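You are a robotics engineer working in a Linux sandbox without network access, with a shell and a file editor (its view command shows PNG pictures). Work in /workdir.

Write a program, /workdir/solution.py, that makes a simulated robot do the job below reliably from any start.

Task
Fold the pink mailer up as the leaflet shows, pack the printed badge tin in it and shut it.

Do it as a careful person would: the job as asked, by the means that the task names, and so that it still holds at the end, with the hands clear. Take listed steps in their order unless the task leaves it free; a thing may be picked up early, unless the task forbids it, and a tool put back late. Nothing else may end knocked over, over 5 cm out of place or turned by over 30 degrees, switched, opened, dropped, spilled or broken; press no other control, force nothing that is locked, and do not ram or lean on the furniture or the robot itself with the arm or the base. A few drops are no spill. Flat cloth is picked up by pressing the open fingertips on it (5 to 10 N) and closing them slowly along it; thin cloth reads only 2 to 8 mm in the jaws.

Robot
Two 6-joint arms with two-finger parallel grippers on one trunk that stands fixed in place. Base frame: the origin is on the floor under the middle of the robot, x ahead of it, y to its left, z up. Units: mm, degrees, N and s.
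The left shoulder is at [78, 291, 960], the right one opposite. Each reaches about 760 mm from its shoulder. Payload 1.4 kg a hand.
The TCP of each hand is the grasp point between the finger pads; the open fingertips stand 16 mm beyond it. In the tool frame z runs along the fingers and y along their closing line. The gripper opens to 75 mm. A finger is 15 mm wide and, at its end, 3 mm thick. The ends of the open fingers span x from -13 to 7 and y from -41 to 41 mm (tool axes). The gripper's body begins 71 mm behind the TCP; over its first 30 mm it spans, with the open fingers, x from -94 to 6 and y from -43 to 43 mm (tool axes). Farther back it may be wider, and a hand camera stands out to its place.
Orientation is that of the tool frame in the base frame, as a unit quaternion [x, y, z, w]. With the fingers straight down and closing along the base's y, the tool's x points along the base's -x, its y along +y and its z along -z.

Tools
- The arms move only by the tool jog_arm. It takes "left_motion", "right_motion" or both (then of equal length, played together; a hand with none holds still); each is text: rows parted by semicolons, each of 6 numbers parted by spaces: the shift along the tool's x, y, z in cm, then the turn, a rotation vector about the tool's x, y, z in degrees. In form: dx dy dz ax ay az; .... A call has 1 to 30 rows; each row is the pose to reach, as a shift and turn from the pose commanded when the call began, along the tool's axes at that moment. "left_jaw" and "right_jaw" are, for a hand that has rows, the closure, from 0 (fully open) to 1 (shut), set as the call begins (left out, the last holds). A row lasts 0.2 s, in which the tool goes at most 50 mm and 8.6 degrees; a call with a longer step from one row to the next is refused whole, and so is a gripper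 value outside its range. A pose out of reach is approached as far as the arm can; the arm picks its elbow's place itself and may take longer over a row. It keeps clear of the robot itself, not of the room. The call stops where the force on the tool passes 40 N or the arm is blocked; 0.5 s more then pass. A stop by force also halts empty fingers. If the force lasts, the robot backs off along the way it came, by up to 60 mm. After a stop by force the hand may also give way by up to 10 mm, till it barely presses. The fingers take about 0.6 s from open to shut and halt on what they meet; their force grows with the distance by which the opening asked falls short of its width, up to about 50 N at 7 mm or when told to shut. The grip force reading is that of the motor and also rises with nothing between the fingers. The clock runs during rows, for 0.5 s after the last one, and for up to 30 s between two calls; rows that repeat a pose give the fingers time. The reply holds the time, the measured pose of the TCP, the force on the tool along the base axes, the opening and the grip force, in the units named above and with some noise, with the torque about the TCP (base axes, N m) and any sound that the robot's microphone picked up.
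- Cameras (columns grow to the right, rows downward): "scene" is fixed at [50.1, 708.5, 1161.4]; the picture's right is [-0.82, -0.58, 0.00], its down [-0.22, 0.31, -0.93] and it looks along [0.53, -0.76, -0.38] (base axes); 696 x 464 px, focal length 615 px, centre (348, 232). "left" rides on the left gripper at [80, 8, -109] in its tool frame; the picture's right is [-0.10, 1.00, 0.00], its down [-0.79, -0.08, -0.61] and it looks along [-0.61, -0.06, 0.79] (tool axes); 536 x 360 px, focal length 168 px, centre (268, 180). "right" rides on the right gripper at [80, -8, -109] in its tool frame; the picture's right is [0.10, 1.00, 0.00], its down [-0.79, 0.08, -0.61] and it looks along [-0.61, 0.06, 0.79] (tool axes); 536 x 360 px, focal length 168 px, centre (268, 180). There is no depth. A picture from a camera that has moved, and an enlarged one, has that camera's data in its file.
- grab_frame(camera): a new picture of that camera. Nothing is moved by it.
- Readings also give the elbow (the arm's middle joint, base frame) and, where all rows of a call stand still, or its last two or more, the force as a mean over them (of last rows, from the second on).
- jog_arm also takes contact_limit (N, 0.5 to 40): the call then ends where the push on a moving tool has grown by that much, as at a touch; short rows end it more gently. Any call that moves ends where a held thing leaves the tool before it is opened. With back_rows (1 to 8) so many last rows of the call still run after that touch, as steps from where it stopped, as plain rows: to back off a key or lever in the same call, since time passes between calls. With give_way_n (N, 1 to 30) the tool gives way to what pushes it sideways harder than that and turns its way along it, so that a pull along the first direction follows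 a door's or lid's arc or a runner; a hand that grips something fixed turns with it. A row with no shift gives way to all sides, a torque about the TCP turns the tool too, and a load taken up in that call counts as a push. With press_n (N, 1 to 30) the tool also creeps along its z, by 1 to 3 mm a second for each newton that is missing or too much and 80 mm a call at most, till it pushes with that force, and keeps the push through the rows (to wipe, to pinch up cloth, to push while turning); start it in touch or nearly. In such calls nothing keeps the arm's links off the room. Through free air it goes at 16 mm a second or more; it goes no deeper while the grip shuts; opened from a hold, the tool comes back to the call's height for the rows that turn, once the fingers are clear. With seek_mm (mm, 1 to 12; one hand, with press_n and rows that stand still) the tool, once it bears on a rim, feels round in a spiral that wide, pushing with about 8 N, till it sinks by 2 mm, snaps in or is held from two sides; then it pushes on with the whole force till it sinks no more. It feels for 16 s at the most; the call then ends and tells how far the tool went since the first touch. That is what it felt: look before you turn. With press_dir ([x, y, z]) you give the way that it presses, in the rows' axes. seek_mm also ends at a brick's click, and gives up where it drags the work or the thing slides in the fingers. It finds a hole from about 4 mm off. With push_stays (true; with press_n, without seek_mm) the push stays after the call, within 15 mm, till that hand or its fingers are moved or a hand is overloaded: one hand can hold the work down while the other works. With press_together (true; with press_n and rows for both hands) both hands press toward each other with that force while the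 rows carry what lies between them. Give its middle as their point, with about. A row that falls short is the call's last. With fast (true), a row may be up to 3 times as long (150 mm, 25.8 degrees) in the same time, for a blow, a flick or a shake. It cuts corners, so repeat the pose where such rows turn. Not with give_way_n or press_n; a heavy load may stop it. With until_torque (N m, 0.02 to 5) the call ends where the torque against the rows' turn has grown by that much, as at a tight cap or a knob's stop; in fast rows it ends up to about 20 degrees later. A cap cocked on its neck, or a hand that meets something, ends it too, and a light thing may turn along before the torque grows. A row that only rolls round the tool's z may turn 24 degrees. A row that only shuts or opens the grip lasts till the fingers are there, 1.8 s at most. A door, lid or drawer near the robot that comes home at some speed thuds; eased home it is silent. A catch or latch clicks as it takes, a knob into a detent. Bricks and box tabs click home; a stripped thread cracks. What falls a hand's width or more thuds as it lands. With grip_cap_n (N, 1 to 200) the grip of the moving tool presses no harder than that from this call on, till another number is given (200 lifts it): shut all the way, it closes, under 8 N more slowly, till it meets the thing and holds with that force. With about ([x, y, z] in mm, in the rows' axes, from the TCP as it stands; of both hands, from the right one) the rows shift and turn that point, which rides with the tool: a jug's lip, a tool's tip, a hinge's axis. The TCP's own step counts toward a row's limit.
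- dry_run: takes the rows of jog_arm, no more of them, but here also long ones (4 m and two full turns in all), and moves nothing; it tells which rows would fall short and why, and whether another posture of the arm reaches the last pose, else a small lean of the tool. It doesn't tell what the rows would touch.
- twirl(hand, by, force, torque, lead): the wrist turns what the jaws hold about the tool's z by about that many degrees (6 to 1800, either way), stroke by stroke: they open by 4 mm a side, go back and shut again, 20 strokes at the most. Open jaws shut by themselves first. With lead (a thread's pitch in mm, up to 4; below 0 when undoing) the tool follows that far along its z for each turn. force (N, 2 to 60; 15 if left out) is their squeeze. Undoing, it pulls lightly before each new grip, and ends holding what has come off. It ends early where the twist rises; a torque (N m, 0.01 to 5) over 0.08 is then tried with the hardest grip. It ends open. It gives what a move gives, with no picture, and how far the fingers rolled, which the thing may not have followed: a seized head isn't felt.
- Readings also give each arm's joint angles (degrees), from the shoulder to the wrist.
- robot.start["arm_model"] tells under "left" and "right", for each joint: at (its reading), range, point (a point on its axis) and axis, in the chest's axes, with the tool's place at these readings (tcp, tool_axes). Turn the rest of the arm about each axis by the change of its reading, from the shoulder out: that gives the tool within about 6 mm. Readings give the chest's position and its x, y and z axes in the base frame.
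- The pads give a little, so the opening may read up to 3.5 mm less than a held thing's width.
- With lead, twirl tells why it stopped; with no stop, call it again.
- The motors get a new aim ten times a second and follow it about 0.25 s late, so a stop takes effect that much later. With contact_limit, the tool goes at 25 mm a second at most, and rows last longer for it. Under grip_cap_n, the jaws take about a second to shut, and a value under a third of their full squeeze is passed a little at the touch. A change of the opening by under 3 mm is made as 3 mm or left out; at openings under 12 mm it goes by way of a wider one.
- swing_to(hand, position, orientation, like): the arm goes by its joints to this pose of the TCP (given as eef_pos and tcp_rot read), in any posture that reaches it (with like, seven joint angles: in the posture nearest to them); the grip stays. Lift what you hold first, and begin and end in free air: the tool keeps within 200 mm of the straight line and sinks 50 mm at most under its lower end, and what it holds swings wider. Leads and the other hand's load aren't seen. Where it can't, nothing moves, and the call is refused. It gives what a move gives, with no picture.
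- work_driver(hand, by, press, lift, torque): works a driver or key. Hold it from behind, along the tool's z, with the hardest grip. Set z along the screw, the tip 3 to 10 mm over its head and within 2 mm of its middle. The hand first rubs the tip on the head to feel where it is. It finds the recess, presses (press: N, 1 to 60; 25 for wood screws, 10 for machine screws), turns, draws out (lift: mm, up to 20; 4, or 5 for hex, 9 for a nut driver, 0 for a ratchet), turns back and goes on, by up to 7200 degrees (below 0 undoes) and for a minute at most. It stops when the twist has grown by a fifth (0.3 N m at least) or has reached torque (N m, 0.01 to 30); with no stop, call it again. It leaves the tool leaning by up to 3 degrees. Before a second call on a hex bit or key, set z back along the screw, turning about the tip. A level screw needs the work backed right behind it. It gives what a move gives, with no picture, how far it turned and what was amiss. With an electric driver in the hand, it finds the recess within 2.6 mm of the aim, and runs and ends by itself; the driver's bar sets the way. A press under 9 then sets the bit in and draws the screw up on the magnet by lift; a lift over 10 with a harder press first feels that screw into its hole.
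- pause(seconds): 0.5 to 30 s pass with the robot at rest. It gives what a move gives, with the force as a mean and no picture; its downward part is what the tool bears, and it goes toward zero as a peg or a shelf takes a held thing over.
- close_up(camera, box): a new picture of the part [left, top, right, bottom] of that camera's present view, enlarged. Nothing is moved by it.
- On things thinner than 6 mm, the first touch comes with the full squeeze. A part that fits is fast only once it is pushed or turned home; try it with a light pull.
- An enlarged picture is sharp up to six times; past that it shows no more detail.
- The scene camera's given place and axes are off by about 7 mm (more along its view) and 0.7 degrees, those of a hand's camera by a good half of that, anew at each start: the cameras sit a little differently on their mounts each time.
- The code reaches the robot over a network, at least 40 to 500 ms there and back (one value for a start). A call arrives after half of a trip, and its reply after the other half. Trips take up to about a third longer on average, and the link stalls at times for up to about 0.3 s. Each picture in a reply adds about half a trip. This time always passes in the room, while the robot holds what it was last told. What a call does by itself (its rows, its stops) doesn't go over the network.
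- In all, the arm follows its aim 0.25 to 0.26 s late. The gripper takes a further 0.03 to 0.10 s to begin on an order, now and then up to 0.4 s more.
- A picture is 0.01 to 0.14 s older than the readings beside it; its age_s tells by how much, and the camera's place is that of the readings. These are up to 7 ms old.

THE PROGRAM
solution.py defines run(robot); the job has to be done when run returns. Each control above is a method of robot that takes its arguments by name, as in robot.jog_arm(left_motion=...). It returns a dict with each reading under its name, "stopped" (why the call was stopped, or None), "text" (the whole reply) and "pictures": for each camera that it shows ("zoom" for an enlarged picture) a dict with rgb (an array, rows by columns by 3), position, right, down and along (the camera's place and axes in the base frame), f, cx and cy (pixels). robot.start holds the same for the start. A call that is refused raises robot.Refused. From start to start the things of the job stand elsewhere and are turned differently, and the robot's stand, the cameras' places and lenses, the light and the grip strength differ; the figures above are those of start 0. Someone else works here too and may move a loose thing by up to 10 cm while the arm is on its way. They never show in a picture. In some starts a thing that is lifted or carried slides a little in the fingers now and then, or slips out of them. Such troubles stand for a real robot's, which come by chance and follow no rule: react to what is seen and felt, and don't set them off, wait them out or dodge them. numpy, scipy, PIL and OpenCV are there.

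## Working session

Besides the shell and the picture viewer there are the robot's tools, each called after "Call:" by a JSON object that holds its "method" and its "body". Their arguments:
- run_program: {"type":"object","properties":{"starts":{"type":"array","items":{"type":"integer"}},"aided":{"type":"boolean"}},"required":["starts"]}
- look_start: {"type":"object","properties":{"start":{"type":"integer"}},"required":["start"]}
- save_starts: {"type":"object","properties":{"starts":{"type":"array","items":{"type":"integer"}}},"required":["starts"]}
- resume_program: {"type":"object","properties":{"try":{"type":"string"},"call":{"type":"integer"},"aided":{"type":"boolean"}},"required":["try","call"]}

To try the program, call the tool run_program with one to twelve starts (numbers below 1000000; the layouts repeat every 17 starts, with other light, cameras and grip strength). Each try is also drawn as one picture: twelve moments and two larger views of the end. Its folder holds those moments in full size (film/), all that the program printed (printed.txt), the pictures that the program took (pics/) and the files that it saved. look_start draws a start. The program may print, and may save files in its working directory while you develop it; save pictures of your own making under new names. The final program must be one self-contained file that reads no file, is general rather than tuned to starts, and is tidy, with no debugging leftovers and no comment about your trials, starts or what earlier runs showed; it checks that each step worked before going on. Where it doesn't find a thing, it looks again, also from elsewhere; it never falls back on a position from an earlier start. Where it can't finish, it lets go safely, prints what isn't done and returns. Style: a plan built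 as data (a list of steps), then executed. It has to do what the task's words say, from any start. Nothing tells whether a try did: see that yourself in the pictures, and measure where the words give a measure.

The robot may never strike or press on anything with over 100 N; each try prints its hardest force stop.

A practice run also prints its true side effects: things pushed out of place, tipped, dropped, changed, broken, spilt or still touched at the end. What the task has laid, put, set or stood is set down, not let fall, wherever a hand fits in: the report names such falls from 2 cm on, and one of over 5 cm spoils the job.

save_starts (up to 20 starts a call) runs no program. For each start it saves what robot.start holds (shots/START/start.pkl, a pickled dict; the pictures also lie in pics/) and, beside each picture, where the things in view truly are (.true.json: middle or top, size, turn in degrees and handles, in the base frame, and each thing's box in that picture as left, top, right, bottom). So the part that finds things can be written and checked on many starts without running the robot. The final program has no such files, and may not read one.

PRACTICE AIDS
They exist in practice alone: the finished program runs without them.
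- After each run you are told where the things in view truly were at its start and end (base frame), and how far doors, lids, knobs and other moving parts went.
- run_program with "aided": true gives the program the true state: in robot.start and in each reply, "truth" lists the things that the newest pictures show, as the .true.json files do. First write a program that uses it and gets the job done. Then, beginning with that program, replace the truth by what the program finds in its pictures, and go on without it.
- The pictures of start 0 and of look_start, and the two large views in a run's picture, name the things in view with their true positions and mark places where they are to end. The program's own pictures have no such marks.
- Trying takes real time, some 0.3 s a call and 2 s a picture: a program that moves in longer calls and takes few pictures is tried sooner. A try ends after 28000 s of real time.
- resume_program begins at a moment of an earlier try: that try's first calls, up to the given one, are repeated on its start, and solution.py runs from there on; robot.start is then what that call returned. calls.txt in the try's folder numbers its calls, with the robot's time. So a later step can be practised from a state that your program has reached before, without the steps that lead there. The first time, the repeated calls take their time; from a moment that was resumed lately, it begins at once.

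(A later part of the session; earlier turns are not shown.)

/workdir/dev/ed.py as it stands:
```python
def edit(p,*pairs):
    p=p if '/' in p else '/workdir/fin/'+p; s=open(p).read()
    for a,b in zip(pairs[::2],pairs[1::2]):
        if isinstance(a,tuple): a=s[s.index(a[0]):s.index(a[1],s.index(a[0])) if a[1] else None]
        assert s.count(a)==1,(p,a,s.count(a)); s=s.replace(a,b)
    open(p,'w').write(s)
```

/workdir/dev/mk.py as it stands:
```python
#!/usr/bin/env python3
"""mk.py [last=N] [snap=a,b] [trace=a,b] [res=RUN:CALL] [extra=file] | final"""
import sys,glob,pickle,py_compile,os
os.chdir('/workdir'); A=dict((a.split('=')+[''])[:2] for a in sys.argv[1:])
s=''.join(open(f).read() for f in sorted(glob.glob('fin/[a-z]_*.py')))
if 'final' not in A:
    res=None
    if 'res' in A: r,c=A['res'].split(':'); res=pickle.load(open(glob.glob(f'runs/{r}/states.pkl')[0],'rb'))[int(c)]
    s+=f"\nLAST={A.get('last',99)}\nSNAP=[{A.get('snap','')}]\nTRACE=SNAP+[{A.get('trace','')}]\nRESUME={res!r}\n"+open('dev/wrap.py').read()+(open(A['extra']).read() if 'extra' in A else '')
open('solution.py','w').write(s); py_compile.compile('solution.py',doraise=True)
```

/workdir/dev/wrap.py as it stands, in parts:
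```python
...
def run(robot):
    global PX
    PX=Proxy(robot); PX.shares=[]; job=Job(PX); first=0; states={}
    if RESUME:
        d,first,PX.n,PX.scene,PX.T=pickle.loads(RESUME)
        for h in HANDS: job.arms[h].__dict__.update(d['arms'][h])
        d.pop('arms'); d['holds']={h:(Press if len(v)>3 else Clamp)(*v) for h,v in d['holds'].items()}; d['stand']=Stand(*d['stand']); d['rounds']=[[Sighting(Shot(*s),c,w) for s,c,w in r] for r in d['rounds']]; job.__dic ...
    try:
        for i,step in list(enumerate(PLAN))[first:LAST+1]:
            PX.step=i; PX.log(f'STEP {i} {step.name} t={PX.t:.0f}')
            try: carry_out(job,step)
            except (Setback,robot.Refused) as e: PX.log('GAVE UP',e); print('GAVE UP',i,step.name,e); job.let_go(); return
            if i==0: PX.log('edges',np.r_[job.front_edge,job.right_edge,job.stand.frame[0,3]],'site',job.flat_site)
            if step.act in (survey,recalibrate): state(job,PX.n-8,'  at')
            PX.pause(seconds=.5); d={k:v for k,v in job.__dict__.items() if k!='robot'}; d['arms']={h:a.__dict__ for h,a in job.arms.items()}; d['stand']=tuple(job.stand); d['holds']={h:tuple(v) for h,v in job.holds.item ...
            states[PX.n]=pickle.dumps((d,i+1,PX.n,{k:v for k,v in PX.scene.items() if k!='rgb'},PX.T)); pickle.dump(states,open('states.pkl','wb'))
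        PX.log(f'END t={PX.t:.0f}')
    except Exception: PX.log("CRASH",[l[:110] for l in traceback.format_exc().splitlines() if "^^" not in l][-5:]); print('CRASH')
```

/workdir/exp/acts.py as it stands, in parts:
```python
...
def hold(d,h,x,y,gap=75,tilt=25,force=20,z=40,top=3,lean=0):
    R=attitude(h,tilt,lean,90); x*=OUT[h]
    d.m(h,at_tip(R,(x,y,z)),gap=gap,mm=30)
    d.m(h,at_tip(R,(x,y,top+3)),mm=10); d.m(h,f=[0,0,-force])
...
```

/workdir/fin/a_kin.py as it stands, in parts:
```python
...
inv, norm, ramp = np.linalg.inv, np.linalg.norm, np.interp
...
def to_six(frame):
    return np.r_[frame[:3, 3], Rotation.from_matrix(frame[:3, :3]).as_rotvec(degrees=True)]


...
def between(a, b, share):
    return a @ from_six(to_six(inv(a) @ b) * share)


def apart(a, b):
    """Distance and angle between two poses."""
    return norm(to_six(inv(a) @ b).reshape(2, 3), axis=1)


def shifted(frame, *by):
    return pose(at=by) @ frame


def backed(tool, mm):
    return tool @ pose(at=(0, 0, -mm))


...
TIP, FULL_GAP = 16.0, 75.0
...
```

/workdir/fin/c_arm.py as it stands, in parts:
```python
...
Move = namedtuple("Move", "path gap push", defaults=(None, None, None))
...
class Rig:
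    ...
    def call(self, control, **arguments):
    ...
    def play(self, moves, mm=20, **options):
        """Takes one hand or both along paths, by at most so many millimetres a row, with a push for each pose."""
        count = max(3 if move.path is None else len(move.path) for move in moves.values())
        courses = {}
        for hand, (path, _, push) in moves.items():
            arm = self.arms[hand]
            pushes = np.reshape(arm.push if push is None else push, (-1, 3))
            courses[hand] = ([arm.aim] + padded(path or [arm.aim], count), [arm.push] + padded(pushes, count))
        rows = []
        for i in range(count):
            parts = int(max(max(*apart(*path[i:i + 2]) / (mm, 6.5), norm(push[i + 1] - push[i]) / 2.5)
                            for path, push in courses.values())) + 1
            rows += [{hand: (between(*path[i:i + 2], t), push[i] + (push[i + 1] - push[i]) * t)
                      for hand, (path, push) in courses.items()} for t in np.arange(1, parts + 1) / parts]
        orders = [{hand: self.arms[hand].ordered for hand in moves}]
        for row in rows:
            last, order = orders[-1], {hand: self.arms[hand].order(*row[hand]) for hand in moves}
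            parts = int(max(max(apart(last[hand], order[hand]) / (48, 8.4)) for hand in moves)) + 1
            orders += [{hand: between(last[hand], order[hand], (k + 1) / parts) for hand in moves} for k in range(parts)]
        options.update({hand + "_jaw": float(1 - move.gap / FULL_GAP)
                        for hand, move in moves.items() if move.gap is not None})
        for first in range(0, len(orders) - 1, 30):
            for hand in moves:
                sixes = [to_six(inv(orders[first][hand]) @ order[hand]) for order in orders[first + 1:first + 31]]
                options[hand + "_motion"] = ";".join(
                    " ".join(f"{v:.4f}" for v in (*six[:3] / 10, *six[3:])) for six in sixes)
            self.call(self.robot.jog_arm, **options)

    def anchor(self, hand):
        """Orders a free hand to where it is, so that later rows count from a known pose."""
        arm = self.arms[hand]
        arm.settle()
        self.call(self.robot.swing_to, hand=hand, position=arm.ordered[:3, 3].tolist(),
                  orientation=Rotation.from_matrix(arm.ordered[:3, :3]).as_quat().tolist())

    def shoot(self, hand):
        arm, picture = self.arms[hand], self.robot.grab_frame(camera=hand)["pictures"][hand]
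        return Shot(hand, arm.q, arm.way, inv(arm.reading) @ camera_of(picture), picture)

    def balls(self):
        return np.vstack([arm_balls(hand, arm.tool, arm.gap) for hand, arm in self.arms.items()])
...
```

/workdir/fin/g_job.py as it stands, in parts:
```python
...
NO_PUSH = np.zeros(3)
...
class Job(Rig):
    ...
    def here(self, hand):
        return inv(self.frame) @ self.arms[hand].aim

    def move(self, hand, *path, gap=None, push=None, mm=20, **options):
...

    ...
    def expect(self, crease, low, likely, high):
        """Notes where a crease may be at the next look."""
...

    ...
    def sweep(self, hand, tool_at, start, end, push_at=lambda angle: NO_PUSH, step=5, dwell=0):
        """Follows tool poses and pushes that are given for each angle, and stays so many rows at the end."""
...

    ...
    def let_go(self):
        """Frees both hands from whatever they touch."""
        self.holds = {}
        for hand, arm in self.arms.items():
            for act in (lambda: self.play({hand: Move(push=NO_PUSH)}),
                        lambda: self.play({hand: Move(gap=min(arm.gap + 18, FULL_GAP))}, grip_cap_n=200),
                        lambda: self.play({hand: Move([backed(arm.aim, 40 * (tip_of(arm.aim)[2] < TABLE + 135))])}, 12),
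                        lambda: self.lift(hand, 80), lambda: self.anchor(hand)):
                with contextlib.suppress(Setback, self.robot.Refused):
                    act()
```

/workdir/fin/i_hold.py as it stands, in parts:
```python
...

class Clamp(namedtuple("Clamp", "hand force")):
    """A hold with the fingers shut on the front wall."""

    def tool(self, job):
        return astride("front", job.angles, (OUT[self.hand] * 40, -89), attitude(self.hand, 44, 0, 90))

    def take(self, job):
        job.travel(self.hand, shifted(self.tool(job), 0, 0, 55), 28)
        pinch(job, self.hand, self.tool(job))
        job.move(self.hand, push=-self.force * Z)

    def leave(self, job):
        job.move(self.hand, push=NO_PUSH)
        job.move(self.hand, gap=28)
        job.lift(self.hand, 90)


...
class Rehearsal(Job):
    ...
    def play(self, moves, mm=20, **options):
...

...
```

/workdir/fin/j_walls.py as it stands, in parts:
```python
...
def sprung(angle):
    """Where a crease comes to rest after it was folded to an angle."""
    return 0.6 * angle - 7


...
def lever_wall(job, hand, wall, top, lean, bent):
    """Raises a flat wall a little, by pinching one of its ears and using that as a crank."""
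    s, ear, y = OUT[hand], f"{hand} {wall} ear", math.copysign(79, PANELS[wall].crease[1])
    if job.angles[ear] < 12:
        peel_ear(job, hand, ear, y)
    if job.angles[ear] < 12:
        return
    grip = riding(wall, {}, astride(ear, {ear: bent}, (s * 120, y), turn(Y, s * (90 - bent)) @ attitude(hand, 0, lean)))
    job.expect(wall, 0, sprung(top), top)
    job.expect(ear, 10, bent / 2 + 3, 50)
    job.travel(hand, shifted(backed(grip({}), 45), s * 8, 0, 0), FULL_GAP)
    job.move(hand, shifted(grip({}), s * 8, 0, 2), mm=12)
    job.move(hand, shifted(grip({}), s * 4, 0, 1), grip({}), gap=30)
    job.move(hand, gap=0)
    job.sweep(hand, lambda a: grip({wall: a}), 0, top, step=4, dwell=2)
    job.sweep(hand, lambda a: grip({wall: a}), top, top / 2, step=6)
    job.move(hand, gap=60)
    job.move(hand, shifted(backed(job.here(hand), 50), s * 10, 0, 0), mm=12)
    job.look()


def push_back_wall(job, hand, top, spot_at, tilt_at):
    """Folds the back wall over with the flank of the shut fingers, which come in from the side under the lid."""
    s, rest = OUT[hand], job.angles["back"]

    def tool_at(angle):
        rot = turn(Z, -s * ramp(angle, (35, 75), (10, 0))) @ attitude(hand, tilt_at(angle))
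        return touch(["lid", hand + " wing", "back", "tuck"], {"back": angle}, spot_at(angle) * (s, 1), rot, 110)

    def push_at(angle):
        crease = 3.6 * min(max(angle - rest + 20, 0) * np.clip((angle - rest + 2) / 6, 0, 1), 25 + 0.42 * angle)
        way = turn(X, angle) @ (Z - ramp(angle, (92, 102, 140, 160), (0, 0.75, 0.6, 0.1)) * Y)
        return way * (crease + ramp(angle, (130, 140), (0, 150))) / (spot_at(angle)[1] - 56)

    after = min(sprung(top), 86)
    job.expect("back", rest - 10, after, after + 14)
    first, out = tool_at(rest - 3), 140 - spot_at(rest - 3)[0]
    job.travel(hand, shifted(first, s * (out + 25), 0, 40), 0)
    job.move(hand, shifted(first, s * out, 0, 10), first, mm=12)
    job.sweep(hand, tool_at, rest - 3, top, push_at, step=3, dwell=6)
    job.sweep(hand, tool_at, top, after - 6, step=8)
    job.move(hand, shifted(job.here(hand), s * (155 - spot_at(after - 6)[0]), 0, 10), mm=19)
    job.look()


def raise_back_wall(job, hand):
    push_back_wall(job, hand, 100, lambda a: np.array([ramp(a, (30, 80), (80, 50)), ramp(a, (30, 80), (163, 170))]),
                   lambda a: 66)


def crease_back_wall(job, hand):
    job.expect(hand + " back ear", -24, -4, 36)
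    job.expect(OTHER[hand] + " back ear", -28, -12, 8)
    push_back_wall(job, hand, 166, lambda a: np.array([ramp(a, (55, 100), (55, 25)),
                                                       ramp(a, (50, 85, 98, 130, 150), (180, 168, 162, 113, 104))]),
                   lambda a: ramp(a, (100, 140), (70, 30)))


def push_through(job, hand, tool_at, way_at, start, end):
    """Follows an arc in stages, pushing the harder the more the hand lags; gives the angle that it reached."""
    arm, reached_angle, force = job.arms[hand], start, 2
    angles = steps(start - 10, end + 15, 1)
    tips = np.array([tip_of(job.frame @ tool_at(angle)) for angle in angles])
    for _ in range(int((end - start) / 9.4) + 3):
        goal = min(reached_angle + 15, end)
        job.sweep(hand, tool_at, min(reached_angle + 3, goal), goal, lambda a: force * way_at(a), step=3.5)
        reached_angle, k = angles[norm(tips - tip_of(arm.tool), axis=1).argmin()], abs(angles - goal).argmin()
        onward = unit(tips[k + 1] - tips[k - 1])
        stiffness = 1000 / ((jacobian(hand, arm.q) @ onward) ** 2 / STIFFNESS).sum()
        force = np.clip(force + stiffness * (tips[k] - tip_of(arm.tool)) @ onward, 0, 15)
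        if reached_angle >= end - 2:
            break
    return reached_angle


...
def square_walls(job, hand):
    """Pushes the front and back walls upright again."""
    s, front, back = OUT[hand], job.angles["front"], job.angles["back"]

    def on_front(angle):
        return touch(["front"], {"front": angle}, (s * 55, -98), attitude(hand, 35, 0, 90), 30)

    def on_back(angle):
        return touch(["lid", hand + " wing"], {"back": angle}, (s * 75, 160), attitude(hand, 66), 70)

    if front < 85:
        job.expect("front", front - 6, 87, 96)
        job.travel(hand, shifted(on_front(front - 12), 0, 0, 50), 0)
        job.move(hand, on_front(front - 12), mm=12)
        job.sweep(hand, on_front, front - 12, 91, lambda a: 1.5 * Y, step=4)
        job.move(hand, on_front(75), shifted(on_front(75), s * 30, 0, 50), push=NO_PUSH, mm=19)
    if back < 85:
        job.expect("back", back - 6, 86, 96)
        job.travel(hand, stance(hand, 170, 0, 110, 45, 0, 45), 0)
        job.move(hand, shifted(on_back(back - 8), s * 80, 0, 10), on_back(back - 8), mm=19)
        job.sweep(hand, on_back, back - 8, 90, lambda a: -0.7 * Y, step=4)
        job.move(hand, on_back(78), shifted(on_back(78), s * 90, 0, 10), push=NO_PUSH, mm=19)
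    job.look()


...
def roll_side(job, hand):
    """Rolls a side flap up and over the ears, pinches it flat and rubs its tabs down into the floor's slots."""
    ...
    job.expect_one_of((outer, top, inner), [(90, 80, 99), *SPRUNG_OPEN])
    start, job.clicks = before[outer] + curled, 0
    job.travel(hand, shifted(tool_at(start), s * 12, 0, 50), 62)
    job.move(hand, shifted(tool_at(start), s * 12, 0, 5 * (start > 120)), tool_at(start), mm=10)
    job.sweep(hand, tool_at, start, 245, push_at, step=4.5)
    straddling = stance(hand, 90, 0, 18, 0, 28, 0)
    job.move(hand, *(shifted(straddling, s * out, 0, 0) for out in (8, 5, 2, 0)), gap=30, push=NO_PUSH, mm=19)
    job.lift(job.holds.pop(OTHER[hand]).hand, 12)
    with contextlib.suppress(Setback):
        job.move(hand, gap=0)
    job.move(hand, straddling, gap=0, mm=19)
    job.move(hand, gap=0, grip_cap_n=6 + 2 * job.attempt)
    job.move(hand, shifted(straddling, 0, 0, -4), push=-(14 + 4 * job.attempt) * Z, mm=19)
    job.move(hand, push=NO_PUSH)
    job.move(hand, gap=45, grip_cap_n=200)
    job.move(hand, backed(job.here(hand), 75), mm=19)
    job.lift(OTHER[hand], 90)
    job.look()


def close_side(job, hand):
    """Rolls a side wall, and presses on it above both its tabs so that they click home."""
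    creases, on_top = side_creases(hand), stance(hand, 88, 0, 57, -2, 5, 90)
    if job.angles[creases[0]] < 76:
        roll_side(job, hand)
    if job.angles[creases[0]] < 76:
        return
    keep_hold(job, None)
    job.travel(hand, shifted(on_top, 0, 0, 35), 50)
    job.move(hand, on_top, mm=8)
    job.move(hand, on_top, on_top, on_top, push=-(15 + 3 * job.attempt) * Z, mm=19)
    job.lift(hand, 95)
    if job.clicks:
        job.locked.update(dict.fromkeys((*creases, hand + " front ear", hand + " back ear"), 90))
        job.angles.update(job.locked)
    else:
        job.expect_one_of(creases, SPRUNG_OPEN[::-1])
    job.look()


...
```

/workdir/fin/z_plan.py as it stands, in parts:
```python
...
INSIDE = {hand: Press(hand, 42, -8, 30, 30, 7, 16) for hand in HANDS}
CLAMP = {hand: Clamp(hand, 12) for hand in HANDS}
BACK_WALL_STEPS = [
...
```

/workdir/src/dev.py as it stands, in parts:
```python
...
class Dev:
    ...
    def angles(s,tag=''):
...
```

```bash
cd /workdir && cat > tmp/e80.py <<'EOF'
import sys; sys.path.insert(0,'dev')
from ed import edit
edit('fin/c_arm.py',
('''        orders = [{hand: self.arms[hand].ordered for hand in moves}]
''','''    def anchor('''),
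'''        orders = [{hand: self.arms[hand].ordered for hand in moves}]
        orders += [{hand: self.arms[hand].order(*row[hand]) for hand in moves} for row in rows]
        jaws = {hand + "_jaw": float(1 - move.gap / FULL_GAP) for hand, move in moves.items() if move.gap is not None}
        ends = {hand: Move([arm.aim] * 3, push=arm.push) for hand, arm in self.arms.items()}
        try:
            self.send(orders, **options, **jaws)
        except Setback as setback:
            # The robot takes card that gives way between the closing fingers for a thing that has left them.
            if not (jaws and "left the tool" in str(setback)):
                raise
            self.play(ends, mm, **options, **jaws)

    def send(self, orders, **options):
        """Asks for poses one after the other, from the first, which is the one last asked for."""
        rows = orders[:1]
        for last, order in zip(orders, orders[1:]):
            parts = int(max(max(apart(last[hand], order[hand]) / (48, 8.4)) for hand in order)) + 1
            rows += [{hand: between(last[hand], order[hand], (k + 1) / parts) for hand in order} for k in range(parts)]
        for first in range(0, len(rows) - 1, 30):
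            for hand, start in rows[first].items():
                sixes = [to_six(inv(start) @ row[hand]) for row in rows[first + 1:first + 31]]
                options[hand + "_motion"] = ";".join(
                    " ".join(f"{v:.4f}" for v in (*six[:3] / 10, *six[3:])) for six in sixes)
            self.call(self.robot.jog_arm, **options)

''')
edit('fin/g_job.py',
'''        self.holds = {}
        for hand, arm in self.arms.items():
''','''        gaps, self.holds = {hand: hold.gap for hand, hold in self.holds.items()}, {}
        for hand, arm in self.arms.items():
''',
'Move(gap=min(arm.gap + 18, FULL_GAP))','Move(gap=gaps.get(hand, FULL_GAP))')
edit('fin/i_hold.py',
'''class Clamp(namedtuple("Clamp", "hand force")):''','''class Clamp(namedtuple("Clamp", "hand gap force")):''',
'0, 0, 55), 28)','0, 0, 55), self.gap)',
'job.move(self.hand, gap=28)','job.move(self.hand, gap=self.gap)')
edit('fin/z_plan.py','Clamp(hand, 12)','Clamp(hand, 28, 12)')
edit('fin/j_walls.py',
'def push_back_wall(job, hand, top, spot_at, tilt_at):','def push_back_wall(job, hand, top, dwell, spot_at, tilt_at):',
'after = min(sprung(top), 86)','after = min(sprung(top), 89)',
'top, push_at, step=3, dwell=6)','top, push_at, step=3, dwell=dwell)',
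('    push_back_wall(job, hand, 100, ','\n\ndef crease_back_wall'),
'''    push_back_wall(job, hand, 100, 6,
                   lambda a: np.array([ramp(a, (30, 80), (80, 50)), ramp(a, (30, 80), (163, 170))]), lambda a: 66)
''',
('    push_back_wall(job, hand, 166, ','\n\ndef push_through'),
'''    push_back_wall(job, hand, 166, 55,
                   lambda a: np.array([ramp(a, (55, 100), (55, 25)),
                                       ramp(a, (50, 85, 98, 130, 150), (180, 168, 162, 113, 104))]),
                   lambda a: ramp(a, (100, 140), (70, 30)))
''',
'''    if back < 85:
        job.expect("back", back - 6, 86, 96)''','''    if back < 86:
        job.expect("back", back - 6, 88, 96)''',
'job.sweep(hand, on_back, back - 8, 90, lambda a: -0.7 * Y, step=4)','job.sweep(hand, on_back, back - 8, 92, lambda a: -1.0 * Y, step=4)',
('''    with contextlib.suppress(Setback):
        job.move(hand, gap=0)
''','''    job.move(hand, backed(job.here(hand), 75), mm=19)'''),
'''    job.move(hand, gap=0)
    job.move(hand, gap=0, grip_cap_n=6 + 2 * job.attempt)
    # The fingers slide down the card and may be stopped as they reach the floor.
    with contextlib.suppress(Setback):
        job.move(hand, shifted(straddling, 0, 0, -4), push=-(14 + 4 * job.attempt) * Z, mm=19)
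    job.move(hand, push=NO_PUSH)
    job.move(hand, gap=FULL_GAP, grip_cap_n=200)
''',
'''    if job.angles[creases[0]] < 76:
        roll_side(job, hand)
''','''    if job.angles[creases[0]] < 76:
        if min(job.angles["front"], job.angles["back"]) < 85:
            square_walls(job, hand)
        roll_side(job, hand)
''')
EOF
cat dev/ed.py; python3 tmp/e80.py && sed -n '/def play/,/def anchor/p' fin/c_arm.py && cat dev/f.sh && cat dev/fake.py
```

```text
def edit(p,*pairs):
    p=p if '/' in p else '/workdir/fin/'+p; s=open(p).read()
    for a,b in zip(pairs[::2],pairs[1::2]):
        if isinstance(a,tuple): a=s[s.index(a[0]):s.index(a[1],s.index(a[0])) if a[1] else None]
        assert s.count(a)==1,(p,a,s.count(a)); s=s.replace(a,b)
    open(p,'w').write(s)
    def play(self, moves, mm=20, **options):
        """Takes one hand or both along paths, by at most so many millimetres a row, with a push for each pose."""
        count = max(3 if move.path is None else len(move.path) for move in moves.values())
        courses = {}
        for hand, (path, _, push) in moves.items():
            arm = self.arms[hand]
            pushes = np.reshape(arm.push if push is None else push, (-1, 3))
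            courses[hand] = ([arm.aim] + padded(path or [arm.aim], count), [arm.push] + padded(pushes, count))
        rows = []
        for i in range(count):
            parts = int(max(max(*apart(*path[i:i + 2]) / (mm, 6.5), norm(push[i + 1] - push[i]) / 2.5)
                            for path, push in courses.values())) + 1
            rows += [{hand: (between(*path[i:i + 2], t), push[i] + (push[i + 1] - push[i]) * t)
                      for hand, (path, push) in courses.items()} for t in np.arange(1, parts + 1) / parts]
        orders = [{hand: self.arms[hand].ordered for hand in moves}]
        orders += [{hand: self.arms[hand].order(*row[hand]) for hand in moves} for row in rows]
        jaws = {hand + "_jaw": float(1 - move.gap / FULL_GAP) for hand, move in moves.items() if move.gap is not None}
        ends = {hand: Move([arm.aim] * 3, push=arm.push) for hand, arm in self.arms.items()}
        try:
            self.send(orders, **options, **jaws)
        except Setback as setback:
            # The robot takes card that gives way between the closing fingers for a thing that has left them.
            if not (jaws and "left the tool" in str(setback)):
                raise
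            self.play(ends, mm, **options, **jaws)

    def send(self, orders, **options):
        """Asks for poses one after the other, from the first, which is the one last asked for."""
        rows = orders[:1]
        for last, order in zip(orders, orders[1:]):
            parts = int(max(max(apart(last[hand], order[hand]) / (48, 8.4)) for hand in order)) + 1
            rows += [{hand: between(last[hand], order[hand], (k + 1) / parts) for hand in order} for k in range(parts)]
        for first in range(0, len(rows) - 1, 30):
            for hand, start in rows[first].items():
                sixes = [to_six(inv(start) @ row[hand]) for row in rows[first + 1:first + 31]]
                options[hand + "_motion"] = ";".join(
                    " ".join(f"{v:.4f}" for v in (*six[:3] / 10, *six[3:])) for six in sixes)
            self.call(self.robot.jog_arm, **options)

    def anchor(self, hand):
#!/bin/bash
cd /workdir; python3 dev/fake.py "$@" 2>&1 | sed -E 's/\. / /g; s/\.\]/]/g; s/ +/ /g; s/\[ /[/g' | cut -c1-150 | grep -v "fing/fing | $\|pinch+4\|lever_wall+12 l 2 |"
"""fake.py layouts first last [show] : ideal dry run"""
import sys,glob,pickle
exec(''.join(open(f).read() for f in sorted(glob.glob('fin/[a-z]_*.py'))))
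exec(open('src/shape.py').read())
np.set_printoptions(precision=0,suppress=True,linewidth=200)
NF=len(FING)*2
def nm(i): return ('tip' if FING[i%len(FING),2]>5 else 'fing') if i<NF else 'rail' if i<NF+42 else 'mot' if i<NF+46 else 'cam' if i<NF+55 else 'arm'
def card_gap(S,ang):
    out={}
    for k,F in panel_frames(ang).items():
        p=apply(inv(F),S[:,:3]); o=PANELS[k][3]; a=o[:,None];e=np.roll(o,-1,0)[:,None]-a
        t=np.clip(((p[:,:2]-a)*e).sum(-1)/(e*e).sum(-1),0,1); d2=np.linalg.norm(p[:,:2]-a-t[...,None]*e,axis=-1).min(0)*~inside(o,p)
        out[k]=np.hypot(d2,p[:,2]-1.4)-1.4-S[:,3]
    return out
class R0:
    start={h+k:v for h in HANDS for k,v in (('_tcp_rot',[0,1,0,0]),('_eef_pos',[380,70+SIDE[h]*210,880]),('_finger_gap',0))}; Refused=KeyError
LIM={'jm':6,'trunk':0,'tab':8,'arms':28,'stand':8}
def play(job,moves,mm=20,**kw):
    fr=sys._getframe(1); free=mm>=20
    while fr.f_code.co_name in ('move','travel','lift','sweep','<lambda>'): fr=fr.f_back
    job.clicks+=1
    for h,m in moves.items():
        arm=job.arms[h]; w={}; hit={}; Ts=[]
        if m.gap is not None: arm.gap=m.gap if m.gap!=50 else 54
        for T in m.path or []:
            k=int(max(apart(arm.aim,T)/(10,8)))+1; Ts+=[between(arm.aim,T,(j+1)/k) for j in range(k)]; arm.aim=T
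        def lo(k,v,x=''):
            if k not in w or v<w[k][0]: w[k]=(v,x)
        for i,T in enumerate(Ts if job.show else []):
            q,mg=joints(h,T); lo('jm',mg,'q%d'%np.minimum(q-JOINT_RANGE[:,0],JOINT_RANGE[:,1]-q).argmin()); S=hand_spheres(h,T,arm.gap)
            hub,cam,tip=apply(T,[WRIST_IN_TOOL,(88,0,-120),(0,0,16)]); lo('trunk',hub[0]-ramp(abs(hub[1]),(120,200),(255,205)),'hub'); lo('trunk',cam[0]-185,'cam'); lo('trunk',tip[0]-195,'tip')
            up=S[:,2]-S[:,3]-740; up[[j for j in range(NF) if FING[j%len(FING),2]>-15]]=99; lo('tab',up.min(),nm(up.argmin()))
            c=job.stand.clearance(S[:,:3])-S[:,3]; lo('stand',c.min(),nm(c.argmin()))
            if len(moves)==1 or i==len(Ts)-1 and h=='right':
                A={h:(T,arm.gap),OTHER[h]:(job.arms[OTHER[h]].aim,job.arms[OTHER[h]].gap)}; g=arms_gap(*A['left'],*A['right']); lo('arms',g[0],nm(g[1][0])+'/'+nm(g[1][1]))
            S[:,:3]=apply(inv(job.frame),S[:,:3])
            if free:
                for k,dd in card_gap(S,job.angles).items():
                    for j in np.where(dd<6)[0]: v=hit.setdefault(k+':'+nm(j),[99,i,i]); v[0]=min(v[0],dd[j]); v[2]=i
        bad=' '.join(f'{k}={v:.0f}{x}' for k,(v,x) in w.items() if v<LIM[k])
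        if bad or hit: print('     ',f'{fr.f_code.co_name}+{fr.f_lineno-fr.f_code.co_firstlineno}',h[0],len(Ts),bad,'|',' '.join(f'{k}={v[0]:.0f}@{v[1]}-{v[2]}' for k,v in hit.items()))
Rig.play=play; Rig.anchor=lambda *a:None; Rig.shoot=Rig.view=lambda *a:None; Arm.tool=property(lambda s:getattr(s,'aim',s.reading))
fit_mailer=lambda v,p,a,*x:(p,a,1); find_tin=lambda *a,**k:job.tin
def calibrate(job,bench):
    for v in SURVEY: job.play({h:Move(job.route(h,on_table(bench)@stance(h,*v)),0) for h in HANDS},40)
_drag=drag
def drag(job,spots,course,*a):
    if job.show: print('   drag',*[v[:2] for v in spots.values()],job.place,course[-1])
    _drag(job,spots,course,*a)
L=pickle.load(open('dev/layouts.pkl','rb'))
def make(i):
    job=Job(R0); job.place,job.tin,st,job.front_edge,job.right_edge=L[i]; job.stand=Stand(*st); job.flat_site, job.box_site = choose_flat_site(job), np.array([max(400, job.front_edge + 115), 40, -90]); return job
if __name__=='__main__':
  for i in (L if sys.argv[1]=='all' else map(int,sys.argv[1].split(','))):
    job=make(i); print('==',i,job.flat_site,job.tin)
    for n,step in list(enumerate(PLAN))[1:int(sys.argv[3])+1]:
        job.show=n>=int(sys.argv[2]); t=job.tin
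        if job.show and len(sys.argv)>4: print(' ',n,step.name)
        try: carry_out(job,step)
        except Setback as e: print('FAIL',n,e); break
        if t is not job.tin and job.show: print('   tin',job.tin)
```

```bash
cd /workdir && cat > tmp/e81.py <<'EOF'
import sys; sys.path.insert(0,'dev')
from ed import edit
edit('fin/j_walls.py',
'''    job.move(hand, gap=0)
    job.move(hand, gap=0, grip_cap_n=6 + 2 * job.attempt)
    # The fingers slide down the card and may be stopped as they reach the floor.
''','''    # The card's snap as it is pinched flat, and the fingers' landing on the floor, may each stop the arm.
    with contextlib.suppress(Setback):
        job.move(hand, gap=0)
    job.move(hand, straddling, gap=0, mm=19)
    job.move(hand, gap=0, grip_cap_n=6 + 2 * job.attempt)
''')
EOF
python3 tmp/e81.py && sed -i 's/(Press if len(v)>3 else Clamp)/(Press if len(v)>4 else Clamp)/' dev/wrap.py && dev/f.sh 0 6 21 show
```

```text
== 0 [367 40 -87] [502 -181 51]
 6 crease the back wall
 7 slide the blank forward
 drag [-132 -0] [132 0] [367 40 -87] [404 40 -90]
 8 lift the front wall
 9 raise the front wall
 10 straighten the left front ear
 flatten_ear+13 l 17 trunk=-6hub | 
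 flatten_ear+14 l 4 trunk=-3hub | 
 11 crease the front wall
 12 fold the left front ear in
 13 fold the left back ear in
 14 fold the right front ear in
 15 fold the right back ear in
 16 square the walls
 17 lift the left side flap
 18 lift the right side flap
 19 roll the right side over the ears and lock it
 20 roll the left side over the ears and lock it
 21 pack the tin
 carry_tin+6 r 9 | floor:tip=4@7-8
 tin [406 40 90]
```

```bash
cd /workdir && python3 dev/mk.py trace=19,20 snap=21 && python3 dev/mock.py 2 | tail -5
```

```text
mock ok t=1245 calls=618
```

Call:
{"method": "run_program", "body": {"starts": [1,2,3,4,5,7,10,12,13,14,16], "aided": true}}

```text
start 1: the program ran to its end; ended at 1402 s after 674 calls; force stops 0; side effects: none; picture: runs/059_start1/film.png
truly, at the start (base frame, mm): pink mailer middle [372.0, 339.0, 741.0], turned -60.0 degrees; printed badge tin middle [361.0, -11.0, 752.0], turned -26.0 degrees; pink mailer inside top [375.0, 341.0, 743.0], turned -60.0 degrees; pink mailer left inner wall middle [282.0, 494.0, 741.0], turned to 0.0 degrees (shut 90.0, open 0.0); pink mailer left wall top middle [296.0, 469.0, 741.0], turned to 0.0 degrees (shut 90.0, open 0.0); pink mailer right front ear middle [359.0, 199.0, 741.0], turned to -0.0 degrees (shut 90.0, open 0.0); pink mailer left outer wall middle [311.0, 443.0, 741.0], turned to -0.0 degrees (shut 90.0, open 0.0); pink mailer left front ear middle [243.0, 397.0, 741.0], turned to -0.0 degrees (shut 90.0, open 0.0); pink mailer left back ear middle [385.0, 479.0, 741.0], turned to 0.0 degrees (shut 90.0, open 0.0); pink mailer right inner wall middle [462.0, 184.0, 741.0], turned to 0.0 degrees (shut 90.0, open 0.0); small yellow t-shirt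 middle [347.0, 858.0, 775.0], its own corners (two of the hem, then the upper outer ends) [[269.0, 851.0, 745.0], [341.0, 861.0, 745.0], [398.0, 757.0, 745.0], [293.0, 933.0, 745.0]], the middle of its top edge [432.0, 834.0, 749.0], 21% lying open; pink mailer right wall top middle [447.0, 210.0, 741.0], turned to 0.0 degrees (shut 90.0, open 0.0); pink mailer right outer wall middle [432.0, 236.0, 741.0], turned to -0.0 degrees (shut 90.0, open 0.0); pink mailer front wall middle [300.0, 298.0, 741.0], turned to 0.0 degrees (shut 90.0, open 0.0); pink mailer left lid wing middle [464.0, 510.0, 741.0], turned to 0.0 degrees (shut 90.0, open 0.0); shirt tote middle [452.0, 845.0, 770.0], turned -90.0 degrees
truly, at the end (base frame, mm): pink mailer middle [397.0, 6.0, 741.0], turned -95.0 degrees; printed badge tin middle [396.0, 4.0, 755.0], turned -95.0 degrees; pink mailer left wall top middle [405.0, 96.0, 794.0], turned to 91.0 degrees (shut 90.0, open 0.0); pink mailer right wall top middle [389.0, -84.0, 795.0], turned to 85.4 degrees (shut 90.0, open 0.0); pink mailer left outer wall middle [406.0, 99.0, 768.0], turned to 89.5 degrees (shut 90.0, open 0.0); pink mailer right outer wall middle [389.0, -87.0, 768.0], turned to 89.5 degrees (shut 90.0, open 0.0); pink mailer left lid wing middle [405.0, 88.0, 773.0], turned to 89.1 degrees (shut 90.0, open 0.0); pink mailer right back ear middle [420.0, -87.0, 766.0], turned to 89.5 degrees (shut 90.0, open 0.0); pink mailer right lid wing middle [390.0, -76.0, 773.0], turned to 88.8 degrees (shut 90.0, open 0.0); pink mailer right inner wall middle [390.0, -80.0, 769.0], turned to 93.8 degrees (shut 90.0, open 0.0); pink mailer lid middle [398.0, 6.0, 792.0], turned to 91.3 degrees (shut 90.0, open 0.0); pink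 mailer front wall middle [341.0, 11.0, 768.0], turned to 89.3 degrees (shut 90.0, open 0.0); pink mailer tuck flap middle [344.0, 11.0, 767.0], turned to 88.2 degrees (shut 90.0, open 0.0); pink mailer back wall middle [453.0, 1.0, 768.0], turned to 91.1 degrees (shut 90.0, open 0.0); mailer leaflet middle [720.0, 181.0, 873.0], turned -94.0 degrees
truly, parts that move: pink mailer left inner wall turns from 90 (shut) to 0 (open) degrees: 0 at the start, 0 to 106.4 on the way, 88.2 at the end; pink mailer left wall top turns from 90 (shut) to 0 (open) degrees: 0 at the start, 0 to 98.9 on the way, 91 at the end; pink mailer right front ear turns from 90 (shut) to 0 (open) degrees: -0 at the start, -33.7 to 172 on the way, 89.5 at the end; pink mailer left outer wall turns from 90 (shut) to 0 (open) degrees: -0 at the start, -10.3 to 90.1 on the way, 89.5 at the end; pink mailer left front ear turns from 90 (shut) to 0 (open) degrees: -0 at the start, -35.4 to 172 on the way, 89.5 at the end; pink mailer left back ear turns from 90 (shut) to 0 (open) degrees: 0 at the start, -73.1 to 171.9 on the way, 89.5 at the end; pink mailer right inner wall turns from 90 (shut) to 0 (open) degrees: 0 at the start, 0 to 110.5 on the way, 93.8 at the end; pink mailer right wall top turns from 90 (shut) to 0 (open) degrees: 0 at the start, -0.3 to 85.5 on the way, 85.4 at the end

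start 2: the program ran to its end; ended at 1422 s after 689 calls; force stops 1, the hardest at 40 N; side effects: none; picture: runs/059_start2/film.png
truly, at the start (base frame, mm): pink mailer middle [308.0, 65.0, 741.0], turned 16.0 degrees; printed badge tin middle [326.0, -163.0, 752.0], turned 158.0 degrees; pink mailer inside top [306.0, 69.0, 743.0], turned 16.0 degrees; pink mailer right back ear middle [395.0, 176.0, 741.0], turned to 0.0 degrees (shut 90.0, open 0.0); pink mailer back wall middle [285.0, 145.0, 741.0], turned to -0.0 degrees (shut 90.0, open 0.0); pink mailer right lid wing middle [359.0, 252.0, 741.0], turned to 0.0 degrees (shut 90.0, open 0.0); pink mailer right outer wall middle [423.0, 99.0, 741.0], turned to -0.0 degrees (shut 90.0, open 0.0); pink mailer right wall top middle [452.0, 107.0, 741.0], turned to 0.0 degrees (shut 90.0, open 0.0); pink mailer lid middle [262.0, 223.0, 741.0], turned to -0.0 degrees (shut 90.0, open 0.0); pink mailer right inner wall middle [480.0, 115.0, 741.0], turned to 0.0 degrees (shut 90.0, open 0.0); pink mailer right front ear middle [440.0, 19.0, 741.0], turned to -0.0 degrees (shut 90.0, open 0.0); pink mailer front wall middle [331.0, -14.0, 741.0], turned to 0.0 degrees (shut 90.0, open 0.0); pink mailer tuck flap middle [240.0, 298.0, 741.0], turned to -0.0 degrees (shut 90.0, open 0.0); pink mailer left back ear middle [175.0, 112.0, 741.0], turned to 0.0 degrees (shut 90.0, open 0.0); pink mailer left lid wing middle [164.0, 196.0, 741.0], turned to 0.0 degrees (shut 90.0, open 0.0); pink mailer left outer wall middle [192.0, 32.0, 741.0], turned to -0.0 degrees (shut 90.0, open 0.0)
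truly, at the end (base frame, mm): pink mailer middle [392.0, 3.0, 741.0], turned -96.0 degrees; printed badge tin middle [391.0, 4.0, 755.0], turned 84.0 degrees; pink mailer inside top [396.0, 2.0, 743.0], turned -96.0 degrees; pink mailer left wall top middle [402.0, 92.0, 794.0], turned to 91.1 degrees (shut 90.0, open 0.0); pink mailer right wall top middle [383.0, -87.0, 794.0], turned to 90.9 degrees (shut 90.0, open 0.0); pink mailer left outer wall middle [402.0, 96.0, 768.0], turned to 89.5 degrees (shut 90.0, open 0.0); pink mailer right outer wall middle [382.0, -90.0, 768.0], turned to 89.5 degrees (shut 90.0, open 0.0); pink mailer left lid wing middle [401.0, 84.0, 773.0], turned to 88.8 degrees (shut 90.0, open 0.0); pink mailer right back ear middle [414.0, -90.0, 766.0], turned to 89.5 degrees (shut 90.0, open 0.0); pink mailer left inner wall middle [401.0, 88.0, 768.0], turned to 88.1 degrees (shut 90.0, open 0.0); pink mailer right lid wing middle [384.0, -79.0, 773.0], turned to 88.8 degrees (shut 90.0, open 0.0); pink mailer right inner wall middle [383.0, -83.0, 768.0], turned to 88.3 degrees (shut 90.0, open 0.0); pink mailer lid middle [393.0, 2.0, 792.0], turned to 91.3 degrees (shut 90.0, open 0.0); pink mailer front wall middle [336.0, 9.0, 768.0], turned to 89.3 degrees (shut 90.0, open 0.0); pink mailer back wall middle [448.0, -3.0, 768.0], turned to 91.1 degrees (shut 90.0, open 0.0); mailer leaflet middle [706.0, 65.0, 873.0], turned -89.0 degrees
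truly, parts that move: pink mailer right back ear turns from 90 (shut) to 0 (open) degrees: 0 at the start, -73.4 to 163.4 on the way, 89.5 at the end; pink mailer back wall turns from 90 (shut) to 0 (open) degrees: -0 at the start, -0.1 to 160.9 on the way, 91.1 at the end; pink mailer right lid wing turns from 90 (shut) to 0 (open) degrees: 0 at the start, -3.8 to 165.2 on the way, 88.8 at the end; pink mailer right outer wall turns from 90 (shut) to 0 (open) degrees: -0 at the start, -0 to 89.8 on the way, 89.5 at the end; pink mailer right wall top turns from 90 (shut) to 0 (open) degrees: 0 at the start, -0.3 to 97.7 on the way, 90.9 at the end; pink mailer lid turns from 90 (shut) to 0 (open) degrees: -0 at the start, -6.5 to 91.3 on the way, 91.3 at the end; pink mailer right inner wall turns from 90 (shut) to 0 (open) degrees: 0 at the start, 0 to 106.5 on the way, 88.3 at the end; pink mailer right front ear turns from 90 (shut) to 0 (open) degrees: -0 at the start, -26.2 to 172 on the way, 89.5 at the end

start 3: the program ran to its end; ended at 1701 s after 727 calls; force stops 1, the hardest at 40 N; side effects: none; picture: runs/059_start3/film.png
truly, at the start (base frame, mm): pink mailer middle [467.0, 47.0, 741.0], turned 45.0 degrees; printed badge tin middle [502.0, -166.0, 752.0], turned 76.0 degrees; pink mailer inside top [464.0, 49.0, 743.0], turned 45.0 degrees; pink mailer left lid wing middle [278.0, 93.0, 741.0], turned to 0.0 degrees (shut 90.0, open 0.0); pink mailer lid middle [351.0, 163.0, 741.0], turned to -0.0 degrees (shut 90.0, open 0.0); pink mailer left back ear middle [328.0, 24.0, 741.0], turned to 0.0 degrees (shut 90.0, open 0.0); pink mailer back wall middle [408.0, 106.0, 741.0], turned to -0.0 degrees (shut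 90.0, open 0.0); pink mailer tuck flap middle [296.0, 218.0, 741.0], turned to -0.0 degrees (shut 90.0, open 0.0); pink mailer right lid wing middle [422.0, 235.0, 741.0], turned to 0.0 degrees (shut 90.0, open 0.0); pink mailer left outer wall middle [382.0, -38.0, 741.0], turned to -0.0 degrees (shut 90.0, open 0.0); pink mailer left wall top middle [360.0, -59.0, 741.0], turned to 0.0 degrees (shut 90.0, open 0.0); pink mailer right back ear middle [491.0, 185.0, 741.0], turned to 0.0 degrees (shut 90.0, open 0.0); pink mailer left inner wall middle [340.0, -80.0, 741.0], turned to 0.0 degrees (shut 90.0, open 0.0); pink mailer right outer wall middle [552.0, 131.0, 741.0], turned to -0.0 degrees (shut 90.0, open 0.0); pink mailer left front ear middle [443.0, -92.0, 741.0], turned to -0.0 degrees (shut 90.0, open 0.0); pink mailer front wall middle [525.0, -12.0, 741.0], turned to 0.0 degrees (shut 90.0, open 0.0)
truly, at the end (base frame, mm): pink mailer middle [388.0, -5.0, 741.0], turned -97.0 degrees; printed badge tin middle [392.0, 4.0, 755.0], turned 79.0 degrees; pink mailer left wall top middle [398.0, 84.0, 794.0], turned to 91.4 degrees (shut 90.0, open 0.0); pink mailer right wall top middle [378.0, -95.0, 794.0], turned to 91.1 degrees (shut 90.0, open 0.0); pink mailer left outer wall middle [399.0, 88.0, 768.0], turned to 89.5 degrees (shut 90.0, open 0.0); pink mailer right outer wall middle [377.0, -98.0, 768.0], turned to 89.5 degrees (shut 90.0, open 0.0); pink mailer right back ear middle [409.0, -98.0, 766.0], turned to 89.5 degrees (shut 90.0, open 0.0); pink mailer left lid wing middle [397.0, 76.0, 774.0], turned to 89.1 degrees (shut 90.0, open 0.0); pink mailer right lid wing middle [379.0, -86.0, 774.0], turned to 92.9 degrees (shut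 90.0, open 0.0); pink mailer right inner wall middle [378.0, -91.0, 768.0], turned to 88.2 degrees (shut 90.0, open 0.0); pink mailer lid middle [389.0, -5.0, 793.0], turned to 90.4 degrees (shut 90.0, open 0.0); pink mailer front wall middle [332.0, 1.0, 768.0], turned to 89.4 degrees (shut 90.0, open 0.0); pink mailer back wall middle [444.0, -12.0, 768.0], turned to 91.0 degrees (shut 90.0, open 0.0)
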